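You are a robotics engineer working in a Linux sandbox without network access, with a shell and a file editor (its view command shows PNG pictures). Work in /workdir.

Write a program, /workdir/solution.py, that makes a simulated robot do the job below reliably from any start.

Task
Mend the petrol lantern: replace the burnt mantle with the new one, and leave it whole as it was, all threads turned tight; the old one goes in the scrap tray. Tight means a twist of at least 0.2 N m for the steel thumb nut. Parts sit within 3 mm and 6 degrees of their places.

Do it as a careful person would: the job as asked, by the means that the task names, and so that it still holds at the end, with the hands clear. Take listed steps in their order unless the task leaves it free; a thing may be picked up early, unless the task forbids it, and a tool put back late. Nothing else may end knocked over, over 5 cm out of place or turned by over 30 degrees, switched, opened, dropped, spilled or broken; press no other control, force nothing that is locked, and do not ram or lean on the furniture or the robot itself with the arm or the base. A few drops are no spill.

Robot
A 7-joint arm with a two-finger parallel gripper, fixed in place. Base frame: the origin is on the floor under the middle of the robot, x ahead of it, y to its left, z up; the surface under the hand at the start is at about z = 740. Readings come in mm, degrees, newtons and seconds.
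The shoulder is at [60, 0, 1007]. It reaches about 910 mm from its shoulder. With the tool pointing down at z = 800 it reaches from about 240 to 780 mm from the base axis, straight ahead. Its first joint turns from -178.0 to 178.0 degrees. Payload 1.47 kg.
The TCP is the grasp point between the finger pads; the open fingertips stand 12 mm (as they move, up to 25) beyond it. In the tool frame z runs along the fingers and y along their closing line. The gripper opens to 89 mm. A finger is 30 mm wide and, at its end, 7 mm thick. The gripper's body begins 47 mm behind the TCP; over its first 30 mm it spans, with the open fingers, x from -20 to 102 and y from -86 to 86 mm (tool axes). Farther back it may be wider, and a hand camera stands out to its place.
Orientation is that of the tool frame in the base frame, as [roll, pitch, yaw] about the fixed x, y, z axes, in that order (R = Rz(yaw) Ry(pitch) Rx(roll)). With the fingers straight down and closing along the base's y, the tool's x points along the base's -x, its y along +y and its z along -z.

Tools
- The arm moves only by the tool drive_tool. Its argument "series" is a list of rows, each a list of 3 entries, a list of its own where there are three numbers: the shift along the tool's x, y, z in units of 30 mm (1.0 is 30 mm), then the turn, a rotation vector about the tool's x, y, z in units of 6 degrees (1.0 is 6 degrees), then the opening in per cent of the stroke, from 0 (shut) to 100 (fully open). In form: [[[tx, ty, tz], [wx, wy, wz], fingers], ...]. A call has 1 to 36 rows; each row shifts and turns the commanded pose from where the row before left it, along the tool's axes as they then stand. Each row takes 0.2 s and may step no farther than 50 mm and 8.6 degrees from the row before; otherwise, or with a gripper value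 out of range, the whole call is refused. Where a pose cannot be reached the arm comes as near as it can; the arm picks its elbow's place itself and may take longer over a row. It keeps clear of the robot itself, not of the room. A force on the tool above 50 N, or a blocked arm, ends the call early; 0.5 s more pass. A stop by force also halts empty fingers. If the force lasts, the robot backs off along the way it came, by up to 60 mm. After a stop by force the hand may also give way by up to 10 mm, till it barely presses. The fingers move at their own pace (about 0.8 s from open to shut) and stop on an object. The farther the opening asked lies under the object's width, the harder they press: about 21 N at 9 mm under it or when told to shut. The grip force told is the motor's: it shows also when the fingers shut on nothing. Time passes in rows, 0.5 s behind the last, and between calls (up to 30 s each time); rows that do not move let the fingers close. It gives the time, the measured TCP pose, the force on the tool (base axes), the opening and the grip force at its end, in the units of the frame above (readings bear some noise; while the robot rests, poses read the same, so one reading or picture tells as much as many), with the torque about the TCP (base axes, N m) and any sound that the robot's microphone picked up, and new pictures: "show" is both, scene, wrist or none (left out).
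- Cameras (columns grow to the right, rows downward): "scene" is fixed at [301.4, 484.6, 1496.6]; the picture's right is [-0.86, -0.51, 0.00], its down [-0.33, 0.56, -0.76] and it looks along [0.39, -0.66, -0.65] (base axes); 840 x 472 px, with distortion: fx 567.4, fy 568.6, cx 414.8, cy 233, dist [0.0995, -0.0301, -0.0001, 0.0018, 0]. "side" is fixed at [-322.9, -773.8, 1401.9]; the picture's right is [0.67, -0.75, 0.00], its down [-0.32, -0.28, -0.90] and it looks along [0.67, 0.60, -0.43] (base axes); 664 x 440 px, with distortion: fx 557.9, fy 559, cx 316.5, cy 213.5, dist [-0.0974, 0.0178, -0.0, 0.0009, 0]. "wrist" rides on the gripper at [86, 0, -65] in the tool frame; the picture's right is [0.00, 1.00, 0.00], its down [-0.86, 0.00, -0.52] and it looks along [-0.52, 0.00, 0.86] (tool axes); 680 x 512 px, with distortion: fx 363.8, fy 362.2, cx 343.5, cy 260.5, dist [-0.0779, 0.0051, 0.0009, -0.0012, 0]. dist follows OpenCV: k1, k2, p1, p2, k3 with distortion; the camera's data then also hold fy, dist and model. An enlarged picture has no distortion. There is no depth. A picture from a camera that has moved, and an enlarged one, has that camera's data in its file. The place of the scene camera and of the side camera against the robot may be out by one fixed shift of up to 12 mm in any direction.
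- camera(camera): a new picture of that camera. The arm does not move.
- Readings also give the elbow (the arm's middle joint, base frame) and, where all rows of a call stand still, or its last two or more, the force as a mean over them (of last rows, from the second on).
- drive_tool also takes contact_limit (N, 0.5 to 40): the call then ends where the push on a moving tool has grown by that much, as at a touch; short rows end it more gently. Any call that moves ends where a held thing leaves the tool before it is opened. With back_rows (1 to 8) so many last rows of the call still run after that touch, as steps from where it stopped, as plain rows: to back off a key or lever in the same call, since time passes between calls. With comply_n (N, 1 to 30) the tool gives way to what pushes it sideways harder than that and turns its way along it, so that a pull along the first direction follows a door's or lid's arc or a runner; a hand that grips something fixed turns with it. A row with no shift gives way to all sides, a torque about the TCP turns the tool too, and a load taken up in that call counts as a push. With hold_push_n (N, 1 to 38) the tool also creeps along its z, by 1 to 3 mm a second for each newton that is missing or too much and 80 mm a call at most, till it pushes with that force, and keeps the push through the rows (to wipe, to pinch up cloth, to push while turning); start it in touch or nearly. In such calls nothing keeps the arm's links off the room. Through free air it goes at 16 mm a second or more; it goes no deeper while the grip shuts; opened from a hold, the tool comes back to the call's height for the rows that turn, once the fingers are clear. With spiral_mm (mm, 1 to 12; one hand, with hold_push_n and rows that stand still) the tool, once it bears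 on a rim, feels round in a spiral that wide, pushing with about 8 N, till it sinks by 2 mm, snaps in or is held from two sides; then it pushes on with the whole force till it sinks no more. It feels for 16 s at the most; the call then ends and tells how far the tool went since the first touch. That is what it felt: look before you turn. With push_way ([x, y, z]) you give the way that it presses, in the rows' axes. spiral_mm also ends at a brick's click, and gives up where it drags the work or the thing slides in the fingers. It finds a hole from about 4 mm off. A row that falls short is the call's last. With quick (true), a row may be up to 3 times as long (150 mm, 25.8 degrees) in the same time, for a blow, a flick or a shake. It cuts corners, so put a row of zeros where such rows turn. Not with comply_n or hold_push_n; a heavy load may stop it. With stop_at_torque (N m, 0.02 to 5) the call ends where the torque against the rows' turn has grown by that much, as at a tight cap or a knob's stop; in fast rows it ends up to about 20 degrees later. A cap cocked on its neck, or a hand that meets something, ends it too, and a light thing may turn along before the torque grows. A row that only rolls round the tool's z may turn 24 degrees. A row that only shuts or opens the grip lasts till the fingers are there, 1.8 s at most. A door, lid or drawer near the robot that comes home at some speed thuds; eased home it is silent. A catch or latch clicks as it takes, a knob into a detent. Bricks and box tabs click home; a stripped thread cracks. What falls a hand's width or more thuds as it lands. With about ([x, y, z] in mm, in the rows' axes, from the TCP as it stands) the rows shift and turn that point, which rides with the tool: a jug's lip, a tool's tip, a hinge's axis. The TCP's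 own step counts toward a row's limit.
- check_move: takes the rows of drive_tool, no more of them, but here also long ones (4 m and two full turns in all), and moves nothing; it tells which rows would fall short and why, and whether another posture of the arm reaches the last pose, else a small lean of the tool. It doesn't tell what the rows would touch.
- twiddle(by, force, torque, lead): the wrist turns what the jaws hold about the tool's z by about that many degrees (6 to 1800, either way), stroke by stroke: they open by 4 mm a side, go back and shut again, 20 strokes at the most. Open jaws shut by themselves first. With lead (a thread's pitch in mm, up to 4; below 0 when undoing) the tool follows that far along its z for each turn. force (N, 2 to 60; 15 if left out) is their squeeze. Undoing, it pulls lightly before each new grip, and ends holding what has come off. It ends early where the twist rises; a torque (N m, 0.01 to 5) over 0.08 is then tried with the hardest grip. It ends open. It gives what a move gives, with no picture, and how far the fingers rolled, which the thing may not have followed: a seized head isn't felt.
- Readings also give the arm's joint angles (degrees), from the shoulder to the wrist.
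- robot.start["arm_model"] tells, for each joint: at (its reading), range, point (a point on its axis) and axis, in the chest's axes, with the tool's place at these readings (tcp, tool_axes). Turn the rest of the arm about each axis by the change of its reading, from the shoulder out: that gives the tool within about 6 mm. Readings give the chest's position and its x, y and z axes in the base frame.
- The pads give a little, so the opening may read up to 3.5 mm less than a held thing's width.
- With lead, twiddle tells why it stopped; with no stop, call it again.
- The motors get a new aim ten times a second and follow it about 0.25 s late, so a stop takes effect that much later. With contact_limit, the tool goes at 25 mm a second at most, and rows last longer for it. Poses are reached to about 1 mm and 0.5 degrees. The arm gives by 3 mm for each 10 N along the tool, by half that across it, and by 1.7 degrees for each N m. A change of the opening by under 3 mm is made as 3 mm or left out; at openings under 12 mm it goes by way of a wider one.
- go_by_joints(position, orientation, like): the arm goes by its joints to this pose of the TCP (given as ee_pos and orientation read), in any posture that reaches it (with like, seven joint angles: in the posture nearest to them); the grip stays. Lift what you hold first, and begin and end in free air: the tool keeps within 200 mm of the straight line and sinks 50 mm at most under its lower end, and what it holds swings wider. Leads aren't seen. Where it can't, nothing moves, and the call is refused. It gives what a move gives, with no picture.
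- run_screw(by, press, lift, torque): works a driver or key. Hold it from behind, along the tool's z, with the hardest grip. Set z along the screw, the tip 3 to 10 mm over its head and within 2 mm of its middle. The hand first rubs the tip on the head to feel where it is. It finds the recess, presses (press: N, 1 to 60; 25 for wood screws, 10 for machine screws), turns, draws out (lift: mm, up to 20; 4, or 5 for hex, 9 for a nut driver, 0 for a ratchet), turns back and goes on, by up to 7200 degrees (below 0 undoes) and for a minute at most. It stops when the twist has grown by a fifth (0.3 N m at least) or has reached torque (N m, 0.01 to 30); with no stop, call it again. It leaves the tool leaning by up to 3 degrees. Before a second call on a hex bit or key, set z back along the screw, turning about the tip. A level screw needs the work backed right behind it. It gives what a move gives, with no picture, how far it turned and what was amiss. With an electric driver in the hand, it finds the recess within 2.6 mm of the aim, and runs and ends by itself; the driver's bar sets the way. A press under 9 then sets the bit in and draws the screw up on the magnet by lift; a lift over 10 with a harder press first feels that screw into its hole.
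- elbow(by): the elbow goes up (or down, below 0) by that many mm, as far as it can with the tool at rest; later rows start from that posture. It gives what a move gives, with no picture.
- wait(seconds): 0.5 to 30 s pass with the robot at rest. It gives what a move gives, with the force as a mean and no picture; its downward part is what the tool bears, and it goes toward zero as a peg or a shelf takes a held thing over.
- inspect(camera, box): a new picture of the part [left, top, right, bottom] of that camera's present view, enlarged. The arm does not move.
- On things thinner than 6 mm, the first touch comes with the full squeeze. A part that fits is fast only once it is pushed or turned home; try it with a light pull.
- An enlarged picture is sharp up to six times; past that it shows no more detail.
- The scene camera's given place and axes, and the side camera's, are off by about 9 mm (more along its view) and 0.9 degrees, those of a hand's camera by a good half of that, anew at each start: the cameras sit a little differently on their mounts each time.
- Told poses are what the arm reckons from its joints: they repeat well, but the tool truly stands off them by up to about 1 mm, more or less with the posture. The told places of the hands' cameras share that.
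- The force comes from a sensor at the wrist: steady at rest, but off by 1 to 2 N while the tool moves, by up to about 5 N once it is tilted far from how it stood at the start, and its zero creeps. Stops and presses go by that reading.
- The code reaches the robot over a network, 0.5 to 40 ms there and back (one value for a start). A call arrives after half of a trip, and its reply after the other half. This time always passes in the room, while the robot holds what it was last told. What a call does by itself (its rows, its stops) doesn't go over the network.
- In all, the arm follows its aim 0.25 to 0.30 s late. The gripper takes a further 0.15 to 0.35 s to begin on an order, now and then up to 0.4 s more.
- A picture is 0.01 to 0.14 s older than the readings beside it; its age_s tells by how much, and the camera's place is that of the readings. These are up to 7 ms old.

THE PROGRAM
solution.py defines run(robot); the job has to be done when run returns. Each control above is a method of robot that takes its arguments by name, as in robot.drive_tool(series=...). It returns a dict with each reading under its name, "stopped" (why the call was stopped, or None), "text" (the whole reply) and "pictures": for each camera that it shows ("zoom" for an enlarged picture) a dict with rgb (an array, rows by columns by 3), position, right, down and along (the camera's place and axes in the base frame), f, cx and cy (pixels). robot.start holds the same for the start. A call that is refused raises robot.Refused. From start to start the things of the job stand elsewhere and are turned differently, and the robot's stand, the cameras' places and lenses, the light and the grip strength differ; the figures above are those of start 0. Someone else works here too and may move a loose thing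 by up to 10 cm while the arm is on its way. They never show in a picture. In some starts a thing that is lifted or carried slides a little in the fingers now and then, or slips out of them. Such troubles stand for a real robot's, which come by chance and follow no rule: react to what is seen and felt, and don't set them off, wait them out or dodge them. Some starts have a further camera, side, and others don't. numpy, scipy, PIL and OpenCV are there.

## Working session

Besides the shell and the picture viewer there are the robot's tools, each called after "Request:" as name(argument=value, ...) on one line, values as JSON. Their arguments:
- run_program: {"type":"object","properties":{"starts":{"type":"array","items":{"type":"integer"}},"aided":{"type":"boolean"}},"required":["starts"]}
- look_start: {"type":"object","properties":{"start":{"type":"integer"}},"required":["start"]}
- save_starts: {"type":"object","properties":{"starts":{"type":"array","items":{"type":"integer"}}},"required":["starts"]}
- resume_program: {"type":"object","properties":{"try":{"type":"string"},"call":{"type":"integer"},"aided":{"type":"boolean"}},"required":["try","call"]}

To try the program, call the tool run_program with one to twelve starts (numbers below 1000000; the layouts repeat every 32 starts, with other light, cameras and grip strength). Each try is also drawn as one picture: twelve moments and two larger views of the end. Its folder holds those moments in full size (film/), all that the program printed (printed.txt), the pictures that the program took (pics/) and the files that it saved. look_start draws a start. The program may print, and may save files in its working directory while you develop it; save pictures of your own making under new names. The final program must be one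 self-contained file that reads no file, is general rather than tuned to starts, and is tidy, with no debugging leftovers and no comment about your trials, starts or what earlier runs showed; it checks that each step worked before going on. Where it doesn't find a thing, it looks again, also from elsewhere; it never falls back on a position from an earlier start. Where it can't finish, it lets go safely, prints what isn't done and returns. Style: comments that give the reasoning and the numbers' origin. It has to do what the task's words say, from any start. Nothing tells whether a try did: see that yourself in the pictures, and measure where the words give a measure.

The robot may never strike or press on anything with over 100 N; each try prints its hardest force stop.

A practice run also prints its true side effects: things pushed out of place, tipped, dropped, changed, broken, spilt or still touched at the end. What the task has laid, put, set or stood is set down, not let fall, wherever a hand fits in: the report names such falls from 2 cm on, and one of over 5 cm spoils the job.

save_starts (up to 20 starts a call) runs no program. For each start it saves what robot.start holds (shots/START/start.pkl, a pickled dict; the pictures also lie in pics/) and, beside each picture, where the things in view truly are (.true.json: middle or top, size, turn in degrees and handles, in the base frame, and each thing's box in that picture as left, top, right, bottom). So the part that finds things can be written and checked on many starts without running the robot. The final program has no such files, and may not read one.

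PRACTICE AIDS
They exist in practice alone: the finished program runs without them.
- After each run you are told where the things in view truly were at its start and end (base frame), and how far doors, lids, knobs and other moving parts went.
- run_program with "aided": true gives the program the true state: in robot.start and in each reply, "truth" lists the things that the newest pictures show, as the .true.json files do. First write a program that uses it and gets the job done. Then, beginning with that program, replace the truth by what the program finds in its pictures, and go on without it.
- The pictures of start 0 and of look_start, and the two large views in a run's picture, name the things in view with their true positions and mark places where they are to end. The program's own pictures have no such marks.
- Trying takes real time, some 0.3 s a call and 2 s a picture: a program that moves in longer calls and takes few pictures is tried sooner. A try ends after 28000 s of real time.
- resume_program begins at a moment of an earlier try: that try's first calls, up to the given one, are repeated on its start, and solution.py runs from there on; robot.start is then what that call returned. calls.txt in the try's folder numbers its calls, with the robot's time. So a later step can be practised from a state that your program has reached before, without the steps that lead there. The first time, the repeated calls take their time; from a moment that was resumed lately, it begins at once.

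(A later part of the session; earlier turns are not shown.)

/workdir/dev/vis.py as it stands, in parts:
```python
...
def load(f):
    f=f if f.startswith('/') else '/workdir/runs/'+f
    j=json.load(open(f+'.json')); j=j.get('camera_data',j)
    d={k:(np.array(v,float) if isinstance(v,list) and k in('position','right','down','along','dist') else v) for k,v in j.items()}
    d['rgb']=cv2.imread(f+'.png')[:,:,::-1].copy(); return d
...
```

Request:
run_program(starts=[1024,1057,1090,1123,1156,1189,1222,1255,1288,1321,1354,1387])

```text
start 1024: the program ran to its end; ended at 801 s after 486 calls; force stops 0; side effects: none; picture: runs/029_start1024/film.png
truly, at the start (base frame, mm): red petrol lantern middle [616.0, -164.0, 843.0], turned -99.0 degrees; new mantle middle [424.0, -348.0, 763.0], turned -147.0 degrees; glass globe middle [616.0, -164.0, 886.0], turned -99.0 degrees; lantern hood middle [616.0, -164.0, 953.0], turned -99.0 degrees; steel thumb nut middle [624.0, -111.0, 941.0], turned -99.0 degrees; steel thumb nut middle [608.0, -216.0, 941.0], turned -99.0 degrees; burnt mantle middle [616.0, -164.0, 882.0], turned -99.0 degrees; lamp scrap top [560.0, 40.0, 744.0], turned -90.0 degrees
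truly, at the end (base frame, mm): red petrol lantern middle [615.0, -164.0, 843.0], turned -99.0 degrees; new mantle middle [615.0, -164.0, 882.0], turned -164.0 degrees; glass globe middle [616.0, -165.0, 886.0], turned -135.0 degrees; lantern hood middle [616.0, -163.0, 953.0], turned -100.0 degrees; steel thumb nut middle [624.0, -111.0, 941.0], turned -151.0 degrees; steel thumb nut middle [607.0, -216.0, 941.0], turned -11.0 degrees; burnt mantle middle [562.0, 39.0, 767.0], turned -24.0 degrees; lamp scrap top [560.0, 40.0, 744.0], turned -90.0 degrees; lantern leaflet middle [892.0, -39.0, 873.0], turned -105.0 degrees; scrap tray middle [560.0, 40.0, 754.0], turned -90.0 degrees; mantle block middle [520.0, -360.0, 756.0], turned -90.0 degrees
A nut is tightened with 0.31 N m.
The nut slipped out of the fingers.
A nut is tightened with 0.29 N m.
The lantern is mended.

start 1057: the program ran to its end; ended at 828 s after 519 calls; force stops 0; side effects: none; picture: runs/029_start1057/film.png
truly, at the start (base frame, mm): red petrol lantern middle [330.0, -530.0, 843.0], turned 174.0 degrees; new mantle middle [393.0, -720.0, 763.0], turned -128.0 degrees; glass globe middle [330.0, -530.0, 886.0], turned 174.0 degrees; lantern hood middle [330.0, -530.0, 953.0], turned 174.0 degrees; steel thumb nut middle [382.0, -536.0, 941.0], turned 174.0 degrees; steel thumb nut middle [277.0, -525.0, 941.0], turned 174.0 degrees; burnt mantle middle [330.0, -530.0, 882.0], turned 174.0 degrees; lamp scrap top [566.0, -438.0, 744.0], turned -135.0 degrees
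truly, at the end (base frame, mm): red petrol lantern middle [330.0, -530.0, 843.0], turned 174.0 degrees; new mantle middle [330.0, -530.0, 882.0], turned 33.0 degrees; glass globe middle [330.0, -531.0, 886.0], turned -142.0 degrees; lantern hood middle [331.0, -530.0, 953.0], turned 174.0 degrees; steel thumb nut middle [383.0, -536.0, 941.0], turned -140.0 degrees; steel thumb nut middle [277.0, -525.0, 941.0], turned -36.0 degrees; burnt mantle middle [560.0, -439.0, 767.0], turned -111.0 degrees; lamp scrap top [566.0, -438.0, 744.0], turned -135.0 degrees; mantle block middle [255.0, -693.0, 756.0], turned -135.0 degrees; scrap tray middle [566.0, -438.0, 754.0], turned -135.0 degrees; lantern leaflet middle [665.0, -636.0, 873.0], turned -138.0 degrees
A nut is tightened with 0.30 N m.
A nut is tightened with 0.29 N m.
The lantern is mended.

start 1090: the program ran to its end; ended at 830 s after 586 calls; force stops 0; side effects: none; picture: runs/029_start1090/film.png
truly, at the start (base frame, mm): red petrol lantern middle [430.0, -493.0, 843.0], turned -95.0 degrees; new mantle middle [278.0, -705.0, 763.0], turned -78.0 degrees; glass globe middle [430.0, -493.0, 886.0], turned -95.0 degrees; lantern hood middle [430.0, -493.0, 953.0], turned -95.0 degrees; steel thumb nut middle [435.0, -441.0, 941.0], turned -95.0 degrees; steel thumb nut middle [425.0, -546.0, 941.0], turned -95.0 degrees; burnt mantle middle [430.0, -493.0, 882.0], turned -95.0 degrees; lamp scrap top [636.0, -368.0, 744.0], turned -135.0 degrees
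truly, at the end (base frame, mm): red petrol lantern middle [428.0, -494.0, 843.0], turned -95.0 degrees; new mantle middle [428.0, -494.0, 882.0], turned -66.0 degrees; glass globe middle [429.0, -494.0, 886.0], turned -91.0 degrees; lantern hood middle [428.0, -493.0, 953.0], turned -94.0 degrees; steel thumb nut middle [433.0, -441.0, 941.0], turned -75.0 degrees; steel thumb nut middle [424.0, -546.0, 941.0], turned 17.0 degrees; burnt mantle middle [633.0, -368.0, 767.0], turned -171.0 degrees; lamp scrap top [636.0, -368.0, 744.0], turned -135.0 degrees; mantle block middle [325.0, -622.0, 756.0], turned -135.0 degrees; scrap tray middle [636.0, -368.0, 754.0], turned -135.0 degrees
A nut is tightened with 0.25 N m.
A nut is tightened with 0.27 N m.
The lantern is mended.

start 1123: the program ran to its end; ended at 812 s after 525 calls; force stops 0; side effects: none; picture: runs/029_start1123/film.png
truly, at the start (base frame, mm): red petrol lantern middle [505.0, -3.0, 843.0], turned -55.0 degrees; new mantle middle [425.0, -176.0, 763.0], turned 68.0 degrees; glass globe middle [505.0, -3.0, 886.0], turned -55.0 degrees; lantern hood middle [505.0, -3.0, 953.0], turned -55.0 degrees; steel thumb nut middle [475.0, 41.0, 941.0], turned -55.0 degrees; steel thumb nut middle [536.0, -46.0, 941.0], turned -55.0 degrees; burnt mantle middle [505.0, -3.0, 882.0], turned -55.0 degrees; lamp scrap top [560.0, 240.0, 744.0], turned -90.0 degrees
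truly, at the end (base frame, mm): red petrol lantern middle [503.0, -4.0, 843.0], turned -56.0 degrees; new mantle middle [503.0, -5.0, 882.0], turned 51.0 degrees; glass globe middle [503.0, -4.0, 886.0], turned -40.0 degrees; lantern hood middle [503.0, -4.0, 953.0], turned -56.0 degrees; steel thumb nut middle [473.0, 39.0, 941.0], turned -28.0 degrees; steel thumb nut middle [533.0, -48.0, 941.0], turned 130.0 degrees; burnt mantle middle [559.0, 232.0, 767.0], turned 35.0 degrees; lamp scrap top [560.0, 240.0, 744.0], turned -90.0 degrees; mantle block middle [520.0, -160.0, 756.0], turned -90.0 degrees; scrap tray middle [560.0, 240.0, 754.0], turned -90.0 degrees
A nut is tightened with 0.28 N m.
A nut is tightened with 0.29 N m.
The lantern is mended.

start 1156: the program ran to its end; ended at 936 s after 629 calls; force stops 0; side effects: none; picture: runs/029_start1156/film.png
truly, at the start (base frame, mm): red petrol lantern middle [384.0, -525.0, 843.0], turned -128.0 degrees; new mantle middle [274.0, -578.0, 763.0], turned -43.0 degrees; glass globe middle [384.0, -525.0, 886.0], turned -128.0 degrees; lantern hood middle [384.0, -525.0, 953.0], turned -128.0 degrees; steel thumb nut middle [416.0, -484.0, 941.0], turned -128.0 degrees; steel thumb nut middle [351.0, -567.0, 941.0], turned -128.0 degrees; burnt mantle middle [384.0, -525.0, 882.0], turned -128.0 degrees; lamp scrap top [530.0, -403.0, 744.0], turned -135.0 degrees; scrap tray middle [530.0, -403.0, 754.0], turned -135.0 degrees
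truly, at the end (base frame, mm): red petrol lantern middle [383.0, -525.0, 843.0], turned -129.0 degrees; new mantle middle [383.0, -526.0, 882.0], turned 171.0 degrees; glass globe middle [384.0, -525.0, 886.0], turned -169.0 degrees; lantern hood middle [384.0, -525.0, 953.0], turned -129.0 degrees; steel thumb nut middle [416.0, -484.0, 941.0], turned -153.0 degrees; steel thumb nut middle [350.0, -567.0, 941.0], turned 138.0 degrees; burnt mantle middle [531.0, -405.0, 767.0], turned -113.0 degrees; lamp scrap top [530.0, -403.0, 744.0], turned -135.0 degrees; scrap tray middle [530.0, -403.0, 754.0], turned -135.0 degrees; mantle block middle [219.0, -658.0, 756.0], turned -135.0 degrees; lantern leaflet middle [656.0, -711.0, 873.0], turned -127.0 degrees
A nut is tightened with 0.28 N m.
A nut is tightened with 0.27 N m.
The lantern is mended.

start 1189: the program ran to its end; ended at 909 s after 559 calls; force stops 0; side effects: none; picture: runs/029_start1189/film.png
truly, at the start (base frame, mm): red petrol lantern middle [666.0, -173.0, 843.0], turned -93.0 degrees; new mantle middle [510.0, -287.0, 763.0], turned 160.0 degrees; glass globe middle [666.0, -173.0, 886.0], turned -93.0 degrees; lantern hood middle [666.0, -173.0, 953.0], turned -93.0 degrees; steel thumb nut middle [668.0, -121.0, 941.0], turned -93.0 degrees; steel thumb nut middle [663.0, -226.0, 941.0], turned -93.0 degrees; burnt mantle middle [666.0, -173.0, 882.0], turned -93.0 degrees; lamp scrap top [572.0, 53.0, 744.0], turned 110.0 degrees; mantle block middle [520.0, -210.0, 756.0], turned -90.0 degrees
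truly, at the end (base frame, mm): red petrol lantern middle [666.0, -175.0, 843.0], turned -92.0 degrees; new mantle middle [666.0, -175.0, 882.0], turned -170.0 degrees; glass globe middle [666.0, -175.0, 886.0], turned -140.0 degrees; lantern hood middle [665.0, -174.0, 953.0], turned -92.0 degrees; steel thumb nut middle [668.0, -122.0, 941.0], turned -178.0 degrees; steel thumb nut middle [663.0, -228.0, 941.0], turned -151.0 degrees; burnt mantle middle [576.0, 52.0, 767.0], turned -77.0 degrees; lamp scrap top [572.0, 53.0, 744.0], turned 110.0 degrees; mantle block middle [520.0, -210.0, 756.0], turned -90.0 degrees; scrap tray middle [572.0, 53.0, 754.0], turned 110.0 degrees
The nut slipped out of the fingers.
A nut is tightened with 0.29 N m.
The nut slipped out of the fingers.
A nut is tightened with 0.33 N m.
The lantern is mended.

start 1222: the program ran to its end; ended at 753 s after 503 calls; force stops 0; side effects: none; picture: runs/029_start1222/film.png
truly, at the start (base frame, mm): red petrol lantern middle [262.0, -472.0, 843.0], turned 177.0 degrees; new mantle middle [335.0, -625.0, 763.0], turned 64.0 degrees; glass globe middle [262.0, -472.0, 886.0], turned 177.0 degrees; lantern hood middle [262.0, -472.0, 953.0], turned 177.0 degrees; steel thumb nut middle [315.0, -475.0, 941.0], turned 177.0 degrees; steel thumb nut middle [209.0, -470.0, 941.0], turned 177.0 degrees; burnt mantle middle [262.0, -472.0, 882.0], turned 177.0 degrees; lamp scrap top [460.0, -403.0, 744.0], turned -135.0 degrees
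truly, at the end (base frame, mm): red petrol lantern middle [262.0, -472.0, 843.0], turned 177.0 degrees; new mantle middle [263.0, -472.0, 882.0], turned -166.0 degrees; glass globe middle [263.0, -473.0, 886.0], turned -127.0 degrees; lantern hood middle [263.0, -472.0, 953.0], turned 177.0 degrees; steel thumb nut middle [315.0, -475.0, 941.0], turned -106.0 degrees; steel thumb nut middle [209.0, -469.0, 941.0], turned -18.0 degrees; burnt mantle middle [457.0, -406.0, 767.0], turned 57.0 degrees; lamp scrap top [460.0, -403.0, 744.0], turned -135.0 degrees; scrap tray middle [460.0, -403.0, 754.0], turned -135.0 degrees; mantle block middle [148.0, -658.0, 756.0], turned -135.0 degrees
A nut is tightened with 0.28 N m.
A nut is tightened with 0.30 N m.
The lantern is mended.

start 1255: the program ran to its end; ended at 766 s after 489 calls; force stops 0; side effects: none; picture: runs/029_start1255/film.png
truly, at the start (base frame, mm): red petrol lantern middle [406.0, -475.0, 843.0], turned -86.0 degrees; new mantle middle [216.0, -543.0, 763.0], turned -140.0 degrees; glass globe middle [406.0, -475.0, 886.0], turned -86.0 degrees; lantern hood middle [406.0, -475.0, 953.0], turned -86.0 degrees; steel thumb nut middle [402.0, -422.0, 941.0], turned -86.0 degrees; steel thumb nut middle [410.0, -527.0, 941.0], turned -86.0 degrees; burnt mantle middle [406.0, -475.0, 882.0], turned -86.0 degrees; lamp scrap top [601.0, -332.0, 744.0], turned -135.0 degrees
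truly, at the end (base frame, mm): red petrol lantern middle [405.0, -474.0, 843.0], turned -86.0 degrees; new mantle middle [406.0, -474.0, 882.0], turned -128.0 degrees; glass globe middle [406.0, -474.0, 886.0], turned -86.0 degrees; lantern hood middle [405.0, -473.0, 953.0], turned -87.0 degrees; steel thumb nut middle [402.0, -421.0, 941.0], turned -66.0 degrees; steel thumb nut middle [409.0, -527.0, 941.0], turned -126.0 degrees; burnt mantle middle [603.0, -332.0, 767.0], turned -26.0 degrees; lamp scrap top [601.0, -332.0, 744.0], turned -135.0 degrees; mantle block middle [290.0, -587.0, 756.0], turned -135.0 degrees; scrap tray middle [601.0, -332.0, 754.0], turned -135.0 degrees
A nut is tightened with 0.28 N m.
A nut is tightened with 0.30 N m.
The lantern is mended.

start 1288: the program ran to its end; ended at 1332 s after 1145 calls; force stops 0; side effects: none; picture: runs/029_start1288/film.png
truly, at the start (base frame, mm): red petrol lantern middle [366.0, -593.0, 843.0], turned 164.0 degrees; new mantle middle [153.0, -705.0, 763.0], turned -80.0 degrees; glass globe middle [366.0, -593.0, 886.0], turned 164.0 degrees; lantern hood middle [366.0, -593.0, 953.0], turned 164.0 degrees; steel thumb nut middle [417.0, -607.0, 941.0], turned 164.0 degrees; steel thumb nut middle [315.0, -578.0, 941.0], turned 164.0 degrees; burnt mantle middle [366.0, -593.0, 882.0], turned 164.0 degrees; lamp scrap top [530.0, -403.0, 744.0], turned -135.0 degrees
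truly, at the end (base frame, mm): red petrol lantern middle [366.0, -594.0, 843.0], turned 163.0 degrees; new mantle middle [366.0, -595.0, 882.0], turned 23.0 degrees; glass globe middle [366.0, -595.0, 886.0], turned -165.0 degrees; lantern hood middle [366.0, -594.0, 953.0], turned 162.0 degrees; steel thumb nut middle [417.0, -610.0, 941.0], turned 174.0 degrees; steel thumb nut middle [315.0, -579.0, 941.0], turned 108.0 degrees; burnt mantle middle [531.0, -405.0, 767.0], turned -162.0 degrees; lamp scrap top [530.0, -403.0, 744.0], turned -135.0 degrees; lantern leaflet middle [571.0, -754.0, 873.0], turned -134.0 degrees; mantle block middle [191.0, -672.0, 756.0], turned -153.0 degrees; scrap tray middle [530.0, -403.0, 754.0], turned -135.0 degrees
A nut is tightened with 0.24 N m.
A nut is tightened with 0.25 N m.
The lantern is mended.

start 1321: the program ran to its end; ended at 775 s after 488 calls; force stops 0; side effects: none; picture: runs/029_start1321/film.png
truly, at the start (base frame, mm): red petrol lantern middle [523.0, -454.0, 843.0], turned -156.0 degrees; new mantle middle [364.0, -479.0, 763.0], turned -56.0 degrees; glass globe middle [523.0, -454.0, 886.0], turned -156.0 degrees; lantern hood middle [523.0, -454.0, 953.0], turned -156.0 degrees; steel thumb nut middle [572.0, -432.0, 941.0], turned -156.0 degrees; steel thumb nut middle [475.0, -476.0, 941.0], turned -156.0 degrees; burnt mantle middle [523.0, -454.0, 882.0], turned -156.0 degrees; lamp scrap top [636.0, -297.0, 744.0], turned -135.0 degrees; mantle block middle [325.0, -552.0, 756.0], turned -135.0 degrees
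truly, at the end (base frame, mm): red petrol lantern middle [522.0, -452.0, 843.0], turned -156.0 degrees; new mantle middle [523.0, -452.0, 882.0], turned 89.0 degrees; glass globe middle [522.0, -453.0, 886.0], turned -97.0 degrees; lantern hood middle [523.0, -453.0, 953.0], turned -156.0 degrees; steel thumb nut middle [571.0, -431.0, 941.0], turned -105.0 degrees; steel thumb nut middle [474.0, -473.0, 941.0], turned 66.0 degrees; burnt mantle middle [639.0, -296.0, 767.0], turned -136.0 degrees; lamp scrap top [636.0, -297.0, 744.0], turned -135.0 degrees; lantern leaflet middle [716.0, -645.0, 873.0], turned -120.0 degrees; scrap tray middle [636.0, -297.0, 754.0], turned -135.0 degrees; mantle block middle [325.0, -552.0, 756.0], turned -135.0 degrees
A nut is tightened with 0.32 N m.
A nut is tightened with 0.30 N m.
The lantern is mended.

start 1354: the program ran to its end; ended at 783 s after 497 calls; force stops 0; side effects: none; picture: runs/029_start1354/film.png
truly, at the start (base frame, mm): red petrol lantern middle [389.0, -507.0, 843.0], turned 170.0 degrees; new mantle middle [180.0, -546.0, 763.0], turned 174.0 degrees; glass globe middle [389.0, -507.0, 886.0], turned 170.0 degrees; lantern hood middle [389.0, -507.0, 953.0], turned 170.0 degrees; steel thumb nut middle [441.0, -517.0, 941.0], turned 170.0 degrees; steel thumb nut middle [337.0, -498.0, 941.0], turned 170.0 degrees; burnt mantle middle [389.0, -507.0, 882.0], turned 170.0 degrees; lamp scrap top [530.0, -332.0, 744.0], turned -135.0 degrees
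truly, at the end (base frame, mm): red petrol lantern middle [389.0, -507.0, 843.0], turned 170.0 degrees; new mantle middle [390.0, -507.0, 882.0], turned -159.0 degrees; glass globe middle [390.0, -508.0, 886.0], turned -158.0 degrees; lantern hood middle [389.0, -507.0, 953.0], turned 169.0 degrees; steel thumb nut middle [441.0, -517.0, 941.0], turned 178.0 degrees; steel thumb nut middle [337.0, -497.0, 941.0], turned -5.0 degrees; burnt mantle middle [531.0, -333.0, 767.0], turned -70.0 degrees; lamp scrap top [531.0, -332.0, 744.0], turned -135.0 degrees; lantern leaflet middle [604.0, -666.0, 873.0], turned -133.0 degrees; mantle block middle [219.0, -587.0, 756.0], turned -135.0 degrees; scrap tray middle [531.0, -332.0, 754.0], turned -135.0 degrees
A nut is tightened with 0.33 N m.
A nut is tightened with 0.29 N m.
The lantern is mended.

start 1387: the program ran to its end; ended at 884 s after 606 calls; force stops 0; side effects: none; picture: runs/029_start1387/film.png
truly, at the start (base frame, mm): red petrol lantern middle [596.0, -92.0, 843.0], turned -55.0 degrees; new mantle middle [458.0, -230.0, 763.0], turned -43.0 degrees; glass globe middle [596.0, -92.0, 886.0], turned -55.0 degrees; lantern hood middle [596.0, -92.0, 953.0], turned -55.0 degrees; steel thumb nut middle [566.0, -49.0, 941.0], turned -55.0 degrees; steel thumb nut middle [627.0, -135.0, 941.0], turned -55.0 degrees; burnt mantle middle [596.0, -92.0, 882.0], turned -55.0 degrees; lamp scrap top [560.0, 140.0, 744.0], turned -90.0 degrees; scrap tray middle [560.0, 140.0, 754.0], turned -90.0 degrees
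truly, at the end (base frame, mm): red petrol lantern middle [594.0, -93.0, 843.0], turned -56.0 degrees; new mantle middle [594.0, -93.0, 882.0], turned -40.0 degrees; glass globe middle [596.0, -94.0, 886.0], turned -54.0 degrees; lantern hood middle [593.0, -93.0, 953.0], turned -57.0 degrees; steel thumb nut middle [564.0, -49.0, 941.0], turned 35.0 degrees; steel thumb nut middle [624.0, -137.0, 941.0], turned -65.0 degrees; burnt mantle middle [560.0, 138.0, 767.0], turned 36.0 degrees; lamp scrap top [560.0, 140.0, 744.0], turned -90.0 degrees; lantern leaflet middle [870.0, -43.0, 873.0], turned -96.0 degrees; mantle block middle [520.0, -260.0, 756.0], turned -90.0 degrees; scrap tray middle [560.0, 140.0, 754.0], turned -90.0 degrees
A nut is tightened with 0.26 N m.
A nut is tightened with 0.26 N m.
The lantern is mended.
```

View /workdir/runs/029_start1288/film.png

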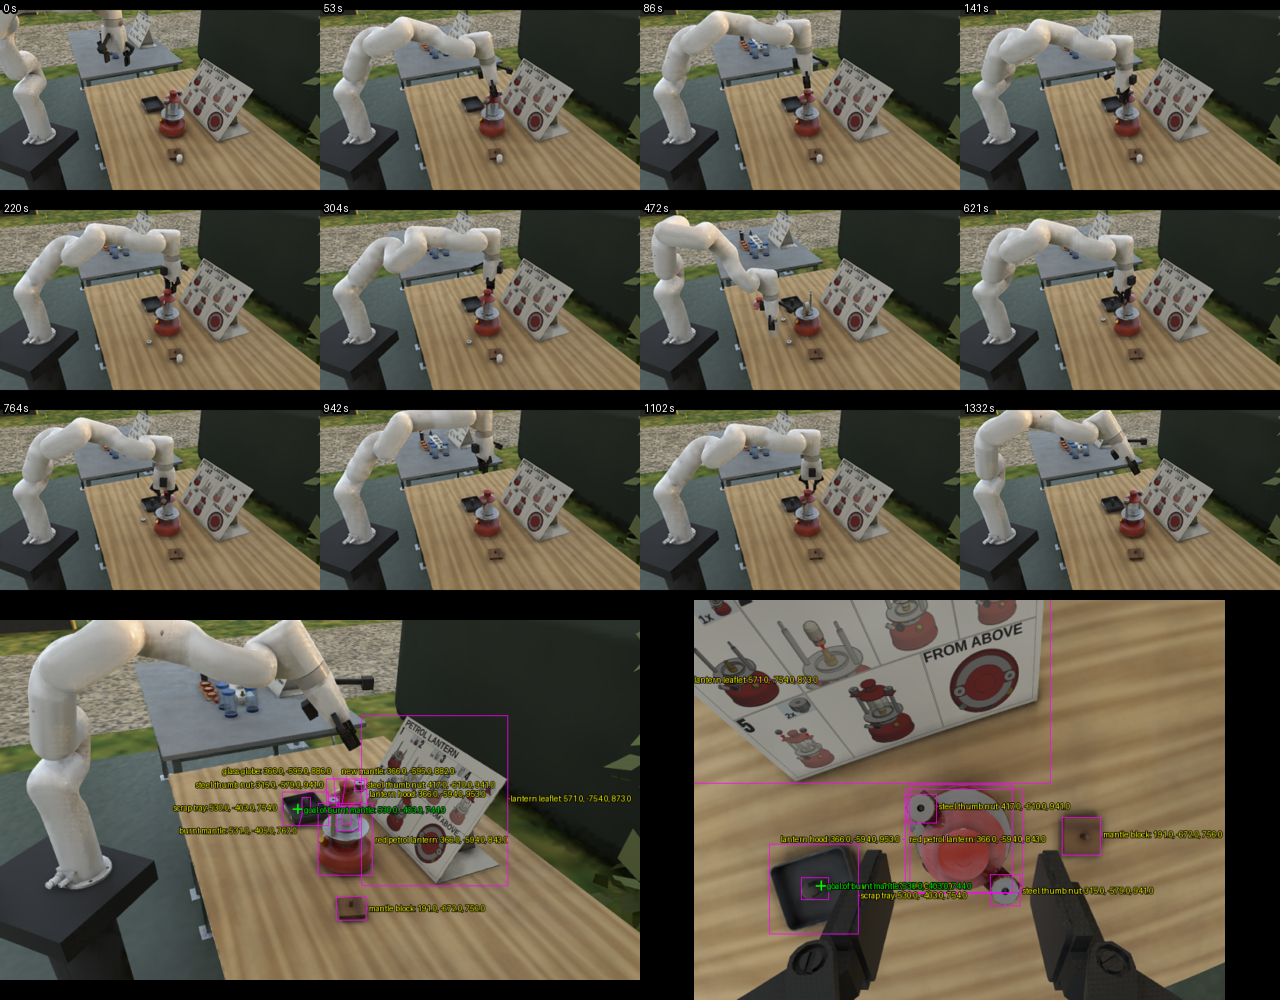

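```bash
cd /workdir && cp solution.py dev/final_029.py; grep -h -o "block ([^)]*) y[-0-9]*" runs/019_start8/trace.txt runs/015_start40/trace.txt 2>/dev/null | uniq | head; ls shots/8/pics 2>/dev/null | head -3; python3 - <<'E'
import json,glob
for f in glob.glob('/workdir/shots/8/pics/*true.json')+glob.glob('/workdir/shots/40/pics/*true.json'):
    j=json.load(open(f)); j=j if isinstance(j,list) else j.get('things',j)
    for t in j:
        if 'block' in t['name']: print(f[-30:],{k:t[k] for k in t if k!='box'})
E
ls runs/029_start1288/pics | grep png | tr '\n' ' ' | cut -c1-1500
```

```text
block (191, -672, 756) y-153
000_scene.json
000_scene.png
000_scene.true.json
000_scene.png 000_side.png 000_wrist.png 002_wrist.png 004_wrist.png 007_wrist.png 009_wrist.png 011_wrist.png 014_zoom.png 018_zoom.png 021_zoom.png 025_zoom.png 030_zoom.png 034_zoom.png 035_zoom.png 040_zoom.png 054_zoom.png 060_zoom.png 070_zoom.png 076_zoom.png 081_zoom.png 083_zoom.png 087_zoom.png 097_zoom.png 1059_zoom.png 105_zoom.png 1127_zoom.png 115_zoom.png 1196_zoom.png 1205_zoom.png 1208_zoom.png 122_zoom.png 129_zoom.png 138_zoom.png 145_zoom.png 168_zoom.png 173_zoom.png 175_zoom.png 178_zoom.png 185_zoom.png 194_zoom.png 203_zoom.png 210_zoom.png 217_zoom.png 226_zoom.png 235_zoom.png 255_zoom.png 272_zoom.png 291_zoom.png 301_wrist.png 311_zoom.png 313_zoom.png 315_zoom.png 321_zoom.png 330_zoom.png 333_zoom.png 336_zoom.png 341_zoom.png 350_zoom.png 353_zoom.png 355_zoom.png 360_zoom.png 370_zoom.png 372_zoom.png 374_zoom.png 379_zoom.png 386_zoom.png 396_zoom.png 405_zoom.png 413_zoom.png 419_zoom.png 428_zoom.png 436_zoom.png 444_zoom.png 453_zoom.png 519_zoom.png 584_zoom.png 653_zoom.png 719_zoom.png 788_zoom.png 790_zoom.png 792_zoom.png 798_zoom.png 805_zoom.png 814_zoom.png 823_zoom.png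 828_zoom.png 835_zoom.png 843_zoom.png 851_zoom.png 857_zoom.png 864_zoom.png 928_zoom.png 994_zoom.png 
```

Request:
run_program(starts=[1420,1453,1486,1519,1552,1585,1618,1651,1684,1717])

```text
start 1420: the program ran to its end; ended at 822 s after 519 calls; force stops 0; side effects: none; picture: runs/030_start1420/film.png
truly, at the start (base frame, mm): red petrol lantern middle [369.0, -518.0, 843.0], turned 178.0 degrees; new mantle middle [142.0, -695.0, 763.0], turned 14.0 degrees; glass globe middle [369.0, -518.0, 886.0], turned 178.0 degrees; lantern hood middle [369.0, -518.0, 953.0], turned 178.0 degrees; steel thumb nut middle [422.0, -520.0, 941.0], turned 178.0 degrees; steel thumb nut middle [316.0, -516.0, 941.0], turned 178.0 degrees; burnt mantle middle [369.0, -518.0, 882.0], turned 178.0 degrees; lamp scrap top [530.0, -403.0, 744.0], turned -135.0 degrees
truly, at the end (base frame, mm): red petrol lantern middle [368.0, -518.0, 843.0], turned 178.0 degrees; new mantle middle [368.0, -518.0, 882.0], turned 69.0 degrees; glass globe middle [368.0, -520.0, 886.0], turned -138.0 degrees; lantern hood middle [368.0, -518.0, 953.0], turned 178.0 degrees; steel thumb nut middle [421.0, -520.0, 941.0], turned -45.0 degrees; steel thumb nut middle [315.0, -516.0, 941.0], turned 18.0 degrees; burnt mantle middle [529.0, -399.0, 767.0], turned -92.0 degrees; lamp scrap top [530.0, -403.0, 744.0], turned -135.0 degrees; lantern leaflet middle [627.0, -606.0, 873.0], turned -133.0 degrees; scrap tray middle [530.0, -403.0, 754.0], turned -135.0 degrees; mantle block middle [219.0, -658.0, 756.0], turned -135.0 degrees
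A nut is tightened with 0.31 N m.
A nut is tightened with 0.28 N m.
The lantern is mended.

start 1453: the program ran to its end; ended at 902 s after 554 calls; force stops 0; side effects: none; picture: runs/030_start1453/film.png
truly, at the start (base frame, mm): red petrol lantern middle [371.0, -594.0, 843.0], turned -92.0 degrees; new mantle middle [238.0, -736.0, 763.0], turned 155.0 degrees; glass globe middle [371.0, -594.0, 886.0], turned -92.0 degrees; lantern hood middle [371.0, -594.0, 953.0], turned -92.0 degrees; steel thumb nut middle [373.0, -541.0, 941.0], turned -92.0 degrees; steel thumb nut middle [369.0, -647.0, 941.0], turned -92.0 degrees; burnt mantle middle [371.0, -594.0, 882.0], turned -92.0 degrees; lamp scrap top [530.0, -403.0, 744.0], turned -135.0 degrees
truly, at the end (base frame, mm): red petrol lantern middle [369.0, -590.0, 843.0], turned -92.0 degrees; new mantle middle [369.0, -590.0, 882.0], turned 166.0 degrees; glass globe middle [367.0, -589.0, 886.0], turned -91.0 degrees; lantern hood middle [369.0, -589.0, 953.0], turned -92.0 degrees; steel thumb nut middle [371.0, -537.0, 941.0], turned -64.0 degrees; steel thumb nut middle [367.0, -643.0, 941.0], turned 36.0 degrees; burnt mantle middle [530.0, -403.0, 767.0], turned 38.0 degrees; lamp scrap top [530.0, -403.0, 744.0], turned -135.0 degrees; mantle block middle [219.0, -658.0, 756.0], turned -135.0 degrees; scrap tray middle [530.0, -403.0, 754.0], turned -135.0 degrees
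The hood slipped out of the fingers.
A nut is tightened with 0.28 N m.
A nut is tightened with 0.28 N m.
The lantern is mended.

start 1486: the program ran to its end; ended at 397 s after 240 calls; force stops 0; side effects: none; picture: runs/030_start1486/film.png
truly, at the start (base frame, mm): red petrol lantern middle [401.0, -533.0, 843.0], turned -130.0 degrees; new mantle middle [437.0, -768.0, 753.0], turned 51.0 degrees; glass globe middle [401.0, -533.0, 886.0], turned -130.0 degrees; lantern hood middle [401.0, -533.0, 953.0], turned -130.0 degrees; steel thumb nut middle [435.0, -493.0, 941.0], turned -130.0 degrees; steel thumb nut middle [367.0, -574.0, 941.0], turned -130.0 degrees; burnt mantle middle [401.0, -533.0, 882.0], turned -130.0 degrees; lamp scrap top [601.0, -403.0, 744.0], turned -135.0 degrees
truly, at the end (base frame, mm): red petrol lantern middle [400.0, -534.0, 843.0], turned -129.0 degrees; new mantle middle [437.0, -768.0, 753.0], turned 51.0 degrees; glass globe middle [263.0, -446.0, 781.0], turned -116.0 degrees; lantern hood middle [529.0, -224.0, 764.0], turned -131.0 degrees; steel thumb nut middle [445.0, -392.0, 749.0], turned 27.0 degrees; steel thumb nut middle [226.0, -556.0, 749.0], turned -13.0 degrees; burnt mantle middle [598.0, -403.0, 767.0], turned 7.0 degrees; lamp scrap top [601.0, -403.0, 744.0], turned -135.0 degrees; scrap tray middle [601.0, -403.0, 754.0], turned -135.0 degrees; lantern leaflet middle [741.0, -567.0, 873.0], turned -143.0 degrees
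Stopped: the new mantle lies where the hand cannot get at it. Not done: put the new mantle on; put the globe on; put the hood on; screw the first nut on; screw the second nut on; put the lantern back in its place; make sure that it is whole and tight.

start 1519: the program ran to its end; ended at 928 s after 565 calls; force stops 0; side effects: none; picture: runs/030_start1519/film.png
truly, at the start (base frame, mm): red petrol lantern middle [388.0, -463.0, 843.0], turned -147.0 degrees; new mantle middle [284.0, -780.0, 763.0], turned 144.0 degrees; glass globe middle [388.0, -463.0, 886.0], turned -147.0 degrees; lantern hood middle [388.0, -463.0, 953.0], turned -147.0 degrees; steel thumb nut middle [432.0, -434.0, 941.0], turned -147.0 degrees; steel thumb nut middle [343.0, -492.0, 941.0], turned -147.0 degrees; burnt mantle middle [388.0, -463.0, 882.0], turned -147.0 degrees; lamp scrap top [636.0, -438.0, 744.0], turned -135.0 degrees
truly, at the end (base frame, mm): red petrol lantern middle [387.0, -462.0, 843.0], turned -148.0 degrees; new mantle middle [387.0, -463.0, 882.0], turned -71.0 degrees; glass globe middle [388.0, -463.0, 886.0], turned -124.0 degrees; lantern hood middle [387.0, -462.0, 953.0], turned -148.0 degrees; steel thumb nut middle [432.0, -434.0, 941.0], turned 34.0 degrees; steel thumb nut middle [342.0, -491.0, 941.0], turned 135.0 degrees; burnt mantle middle [642.0, -448.0, 767.0], turned 152.0 degrees; lamp scrap top [637.0, -439.0, 744.0], turned -135.0 degrees; mantle block middle [325.0, -693.0, 756.0], turned -135.0 degrees; scrap tray middle [637.0, -439.0, 754.0], turned -135.0 degrees
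The nut slipped out of the fingers.
The hood slipped out of the fingers.
A nut is tightened with 0.29 N m.
A nut is tightened with 0.29 N m.
The lantern is mended.

start 1552: the program ran to its end; ended at 934 s after 596 calls; force stops 0; side effects: none; picture: runs/030_start1552/film.png
truly, at the start (base frame, mm): red petrol lantern middle [403.0, -466.0, 843.0], turned -146.0 degrees; new mantle middle [400.0, -627.0, 763.0], turned -47.0 degrees; glass globe middle [403.0, -466.0, 886.0], turned -146.0 degrees; lantern hood middle [403.0, -466.0, 953.0], turned -146.0 degrees; steel thumb nut middle [447.0, -436.0, 941.0], turned -146.0 degrees; steel thumb nut middle [360.0, -496.0, 941.0], turned -146.0 degrees; burnt mantle middle [403.0, -466.0, 882.0], turned -146.0 degrees; lamp scrap top [601.0, -332.0, 744.0], turned -135.0 degrees
truly, at the end (base frame, mm): red petrol lantern middle [403.0, -466.0, 843.0], turned -146.0 degrees; new mantle middle [403.0, -466.0, 882.0], turned -25.0 degrees; glass globe middle [403.0, -465.0, 886.0], turned -102.0 degrees; lantern hood middle [403.0, -465.0, 953.0], turned -146.0 degrees; steel thumb nut middle [447.0, -436.0, 941.0], turned 26.0 degrees; steel thumb nut middle [359.0, -496.0, 941.0], turned 24.0 degrees; burnt mantle middle [604.0, -332.0, 767.0], turned -100.0 degrees; lamp scrap top [601.0, -332.0, 744.0], turned -135.0 degrees; lantern leaflet middle [592.0, -656.0, 873.0], turned -130.0 degrees; mantle block middle [290.0, -587.0, 756.0], turned -135.0 degrees; scrap tray middle [601.0, -332.0, 754.0], turned -135.0 degrees
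A nut is tightened with 0.28 N m.
A nut is tightened with 0.28 N m.
The lantern is mended.

start 1585: the program ran to its end; ended at 805 s after 506 calls; force stops 0; side effects: none; picture: runs/030_start1585/film.png
truly, at the start (base frame, mm): red petrol lantern middle [417.0, -488.0, 843.0], turned -140.0 degrees; new mantle middle [193.0, -684.0, 763.0], turned -168.0 degrees; glass globe middle [417.0, -488.0, 886.0], turned -140.0 degrees; lantern hood middle [417.0, -488.0, 953.0], turned -140.0 degrees; steel thumb nut middle [458.0, -454.0, 941.0], turned -140.0 degrees; steel thumb nut middle [377.0, -521.0, 941.0], turned -140.0 degrees; burnt mantle middle [417.0, -488.0, 882.0], turned -140.0 degrees; lamp scrap top [566.0, -368.0, 744.0], turned -135.0 degrees
truly, at the end (base frame, mm): red petrol lantern middle [416.0, -486.0, 843.0], turned -141.0 degrees; new mantle middle [417.0, -487.0, 882.0], turned -178.0 degrees; glass globe middle [417.0, -487.0, 886.0], turned 167.0 degrees; lantern hood middle [417.0, -486.0, 953.0], turned -141.0 degrees; steel thumb nut middle [457.0, -453.0, 941.0], turned -90.0 degrees; steel thumb nut middle [375.0, -520.0, 941.0], turned 136.0 degrees; burnt mantle middle [567.0, -369.0, 767.0], turned -50.0 degrees; lamp scrap top [566.0, -368.0, 744.0], turned -135.0 degrees; scrap tray middle [566.0, -368.0, 754.0], turned -135.0 degrees; mantle block middle [255.0, -622.0, 756.0], turned -135.0 degrees; lantern leaflet middle [754.0, -587.0, 873.0], turned -123.0 degrees
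A nut is tightened with 0.29 N m.
The nut slipped out of the fingers.
A nut is tightened with 0.32 N m.
The lantern is mended.

start 1618: the program ran to its end; ended at 857 s after 523 calls; force stops 0; side effects: none; picture: runs/030_start1618/film.png
truly, at the start (base frame, mm): red petrol lantern middle [502.0, -12.0, 843.0], turned -132.0 degrees; new mantle middle [556.0, -218.0, 753.0], turned 75.0 degrees; glass globe middle [502.0, -12.0, 886.0], turned -132.0 degrees; lantern hood middle [502.0, -12.0, 953.0], turned -132.0 degrees; steel thumb nut middle [537.0, 27.0, 941.0], turned -132.0 degrees; steel thumb nut middle [466.0, -52.0, 941.0], turned -132.0 degrees; burnt mantle middle [502.0, -12.0, 882.0], turned -132.0 degrees; lamp scrap top [560.0, 190.0, 744.0], turned -90.0 degrees
truly, at the end (base frame, mm): red petrol lantern middle [502.0, -12.0, 843.0], turned -132.0 degrees; new mantle middle [502.0, -12.0, 882.0], turned 117.0 degrees; glass globe middle [502.0, -13.0, 886.0], turned -150.0 degrees; lantern hood middle [502.0, -12.0, 953.0], turned -133.0 degrees; steel thumb nut middle [538.0, 27.0, 941.0], turned 6.0 degrees; steel thumb nut middle [466.0, -51.0, 941.0], turned 28.0 degrees; burnt mantle middle [555.0, 186.0, 767.0], turned -41.0 degrees; lamp scrap top [560.0, 190.0, 744.0], turned -90.0 degrees; scrap tray middle [560.0, 190.0, 754.0], turned -90.0 degrees; mantle block middle [616.0, -209.0, 756.0], turned -106.0 degrees; lantern leaflet middle [774.0, 189.0, 873.0], turned -103.0 degrees
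A nut is tightened with 0.30 N m.
A nut is tightened with 0.29 N m.
The lantern is mended.

start 1651: the program ran to its end; ended at 783 s after 488 calls; force stops 0; side effects: none; picture: runs/030_start1651/film.png
truly, at the start (base frame, mm): red petrol lantern middle [482.0, -463.0, 843.0], turned -122.0 degrees; new mantle middle [269.0, -515.0, 763.0], turned 17.0 degrees; glass globe middle [482.0, -463.0, 886.0], turned -122.0 degrees; lantern hood middle [482.0, -463.0, 953.0], turned -122.0 degrees; steel thumb nut middle [509.0, -418.0, 941.0], turned -122.0 degrees; steel thumb nut middle [454.0, -508.0, 941.0], turned -122.0 degrees; burnt mantle middle [482.0, -463.0, 882.0], turned -122.0 degrees; lamp scrap top [601.0, -332.0, 744.0], turned -135.0 degrees; mantle block middle [290.0, -587.0, 756.0], turned -135.0 degrees
truly, at the end (base frame, mm): red petrol lantern middle [479.0, -463.0, 843.0], turned -124.0 degrees; new mantle middle [478.0, -463.0, 882.0], turned 14.0 degrees; glass globe middle [479.0, -463.0, 886.0], turned -133.0 degrees; lantern hood middle [478.0, -462.0, 953.0], turned -124.0 degrees; steel thumb nut middle [508.0, -419.0, 941.0], turned -133.0 degrees; steel thumb nut middle [449.0, -507.0, 941.0], turned -21.0 degrees; burnt mantle middle [601.0, -329.0, 767.0], turned 13.0 degrees; lamp scrap top [601.0, -332.0, 744.0], turned -135.0 degrees; lantern leaflet middle [728.0, -591.0, 873.0], turned -151.0 degrees; scrap tray middle [601.0, -332.0, 754.0], turned -135.0 degrees; mantle block middle [290.0, -587.0, 756.0], turned -135.0 degrees
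The hood slipped out of the fingers.
A nut is tightened with 0.30 N m.
A nut is tightened with 0.29 N m.
The lantern is mended.

start 1684: the program ran to its end; ended at 926 s after 709 calls; force stops 0; side effects: none; picture: runs/030_start1684/film.png
truly, at the start (base frame, mm): red petrol lantern middle [357.0, -468.0, 843.0], turned -143.0 degrees; new mantle middle [288.0, -657.0, 763.0], turned -60.0 degrees; glass globe middle [357.0, -468.0, 886.0], turned -143.0 degrees; lantern hood middle [357.0, -468.0, 953.0], turned -143.0 degrees; steel thumb nut middle [400.0, -436.0, 941.0], turned -143.0 degrees; steel thumb nut middle [315.0, -500.0, 941.0], turned -143.0 degrees; burnt mantle middle [357.0, -468.0, 882.0], turned -143.0 degrees; lamp scrap top [530.0, -332.0, 744.0], turned -135.0 degrees; mantle block middle [219.0, -587.0, 756.0], turned -135.0 degrees
truly, at the end (base frame, mm): red petrol lantern middle [357.0, -468.0, 843.0], turned -143.0 degrees; new mantle middle [357.0, -468.0, 882.0], turned -96.0 degrees; glass globe middle [358.0, -468.0, 886.0], turned -171.0 degrees; lantern hood middle [358.0, -467.0, 953.0], turned -143.0 degrees; steel thumb nut middle [400.0, -436.0, 941.0], turned -102.0 degrees; steel thumb nut middle [315.0, -499.0, 941.0], turned 43.0 degrees; burnt mantle middle [529.0, -335.0, 767.0], turned -174.0 degrees; lamp scrap top [530.0, -332.0, 744.0], turned -135.0 degrees; mantle block middle [219.0, -587.0, 756.0], turned -135.0 degrees; scrap tray middle [530.0, -332.0, 754.0], turned -135.0 degrees
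A nut is tightened with 0.25 N m.
A nut is tightened with 0.26 N m.
The lantern is mended.

start 1717: the program ran to its end; ended at 758 s after 462 calls; force stops 0; side effects: none; picture: runs/030_start1717/film.png
truly, at the start (base frame, mm): red petrol lantern middle [337.0, -545.0, 843.0], turned -154.0 degrees; new mantle middle [215.0, -666.0, 763.0], turned 59.0 degrees; glass globe middle [337.0, -545.0, 886.0], turned -154.0 degrees; lantern hood middle [337.0, -545.0, 953.0], turned -154.0 degrees; steel thumb nut middle [385.0, -522.0, 941.0], turned -154.0 degrees; steel thumb nut middle [290.0, -568.0, 941.0], turned -154.0 degrees; burnt mantle middle [337.0, -545.0, 882.0], turned -154.0 degrees; lamp scrap top [495.0, -368.0, 744.0], turned -135.0 degrees
truly, at the end (base frame, mm): red petrol lantern middle [337.0, -545.0, 843.0], turned -154.0 degrees; new mantle middle [338.0, -545.0, 882.0], turned 97.0 degrees; glass globe middle [338.0, -545.0, 886.0], turned -82.0 degrees; lantern hood middle [338.0, -544.0, 953.0], turned -154.0 degrees; steel thumb nut middle [385.0, -522.0, 941.0], turned -110.0 degrees; steel thumb nut middle [290.0, -568.0, 941.0], turned -151.0 degrees; burnt mantle middle [495.0, -371.0, 767.0], turned -64.0 degrees; lamp scrap top [495.0, -368.0, 744.0], turned -135.0 degrees; lantern leaflet middle [564.0, -649.0, 873.0], turned -130.0 degrees; mantle block middle [184.0, -622.0, 756.0], turned -135.0 degrees; scrap tray middle [495.0, -368.0, 754.0], turned -135.0 degrees
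A nut is tightened with 0.33 N m.
A nut is tightened with 0.31 N m.
The lantern is mended.
```

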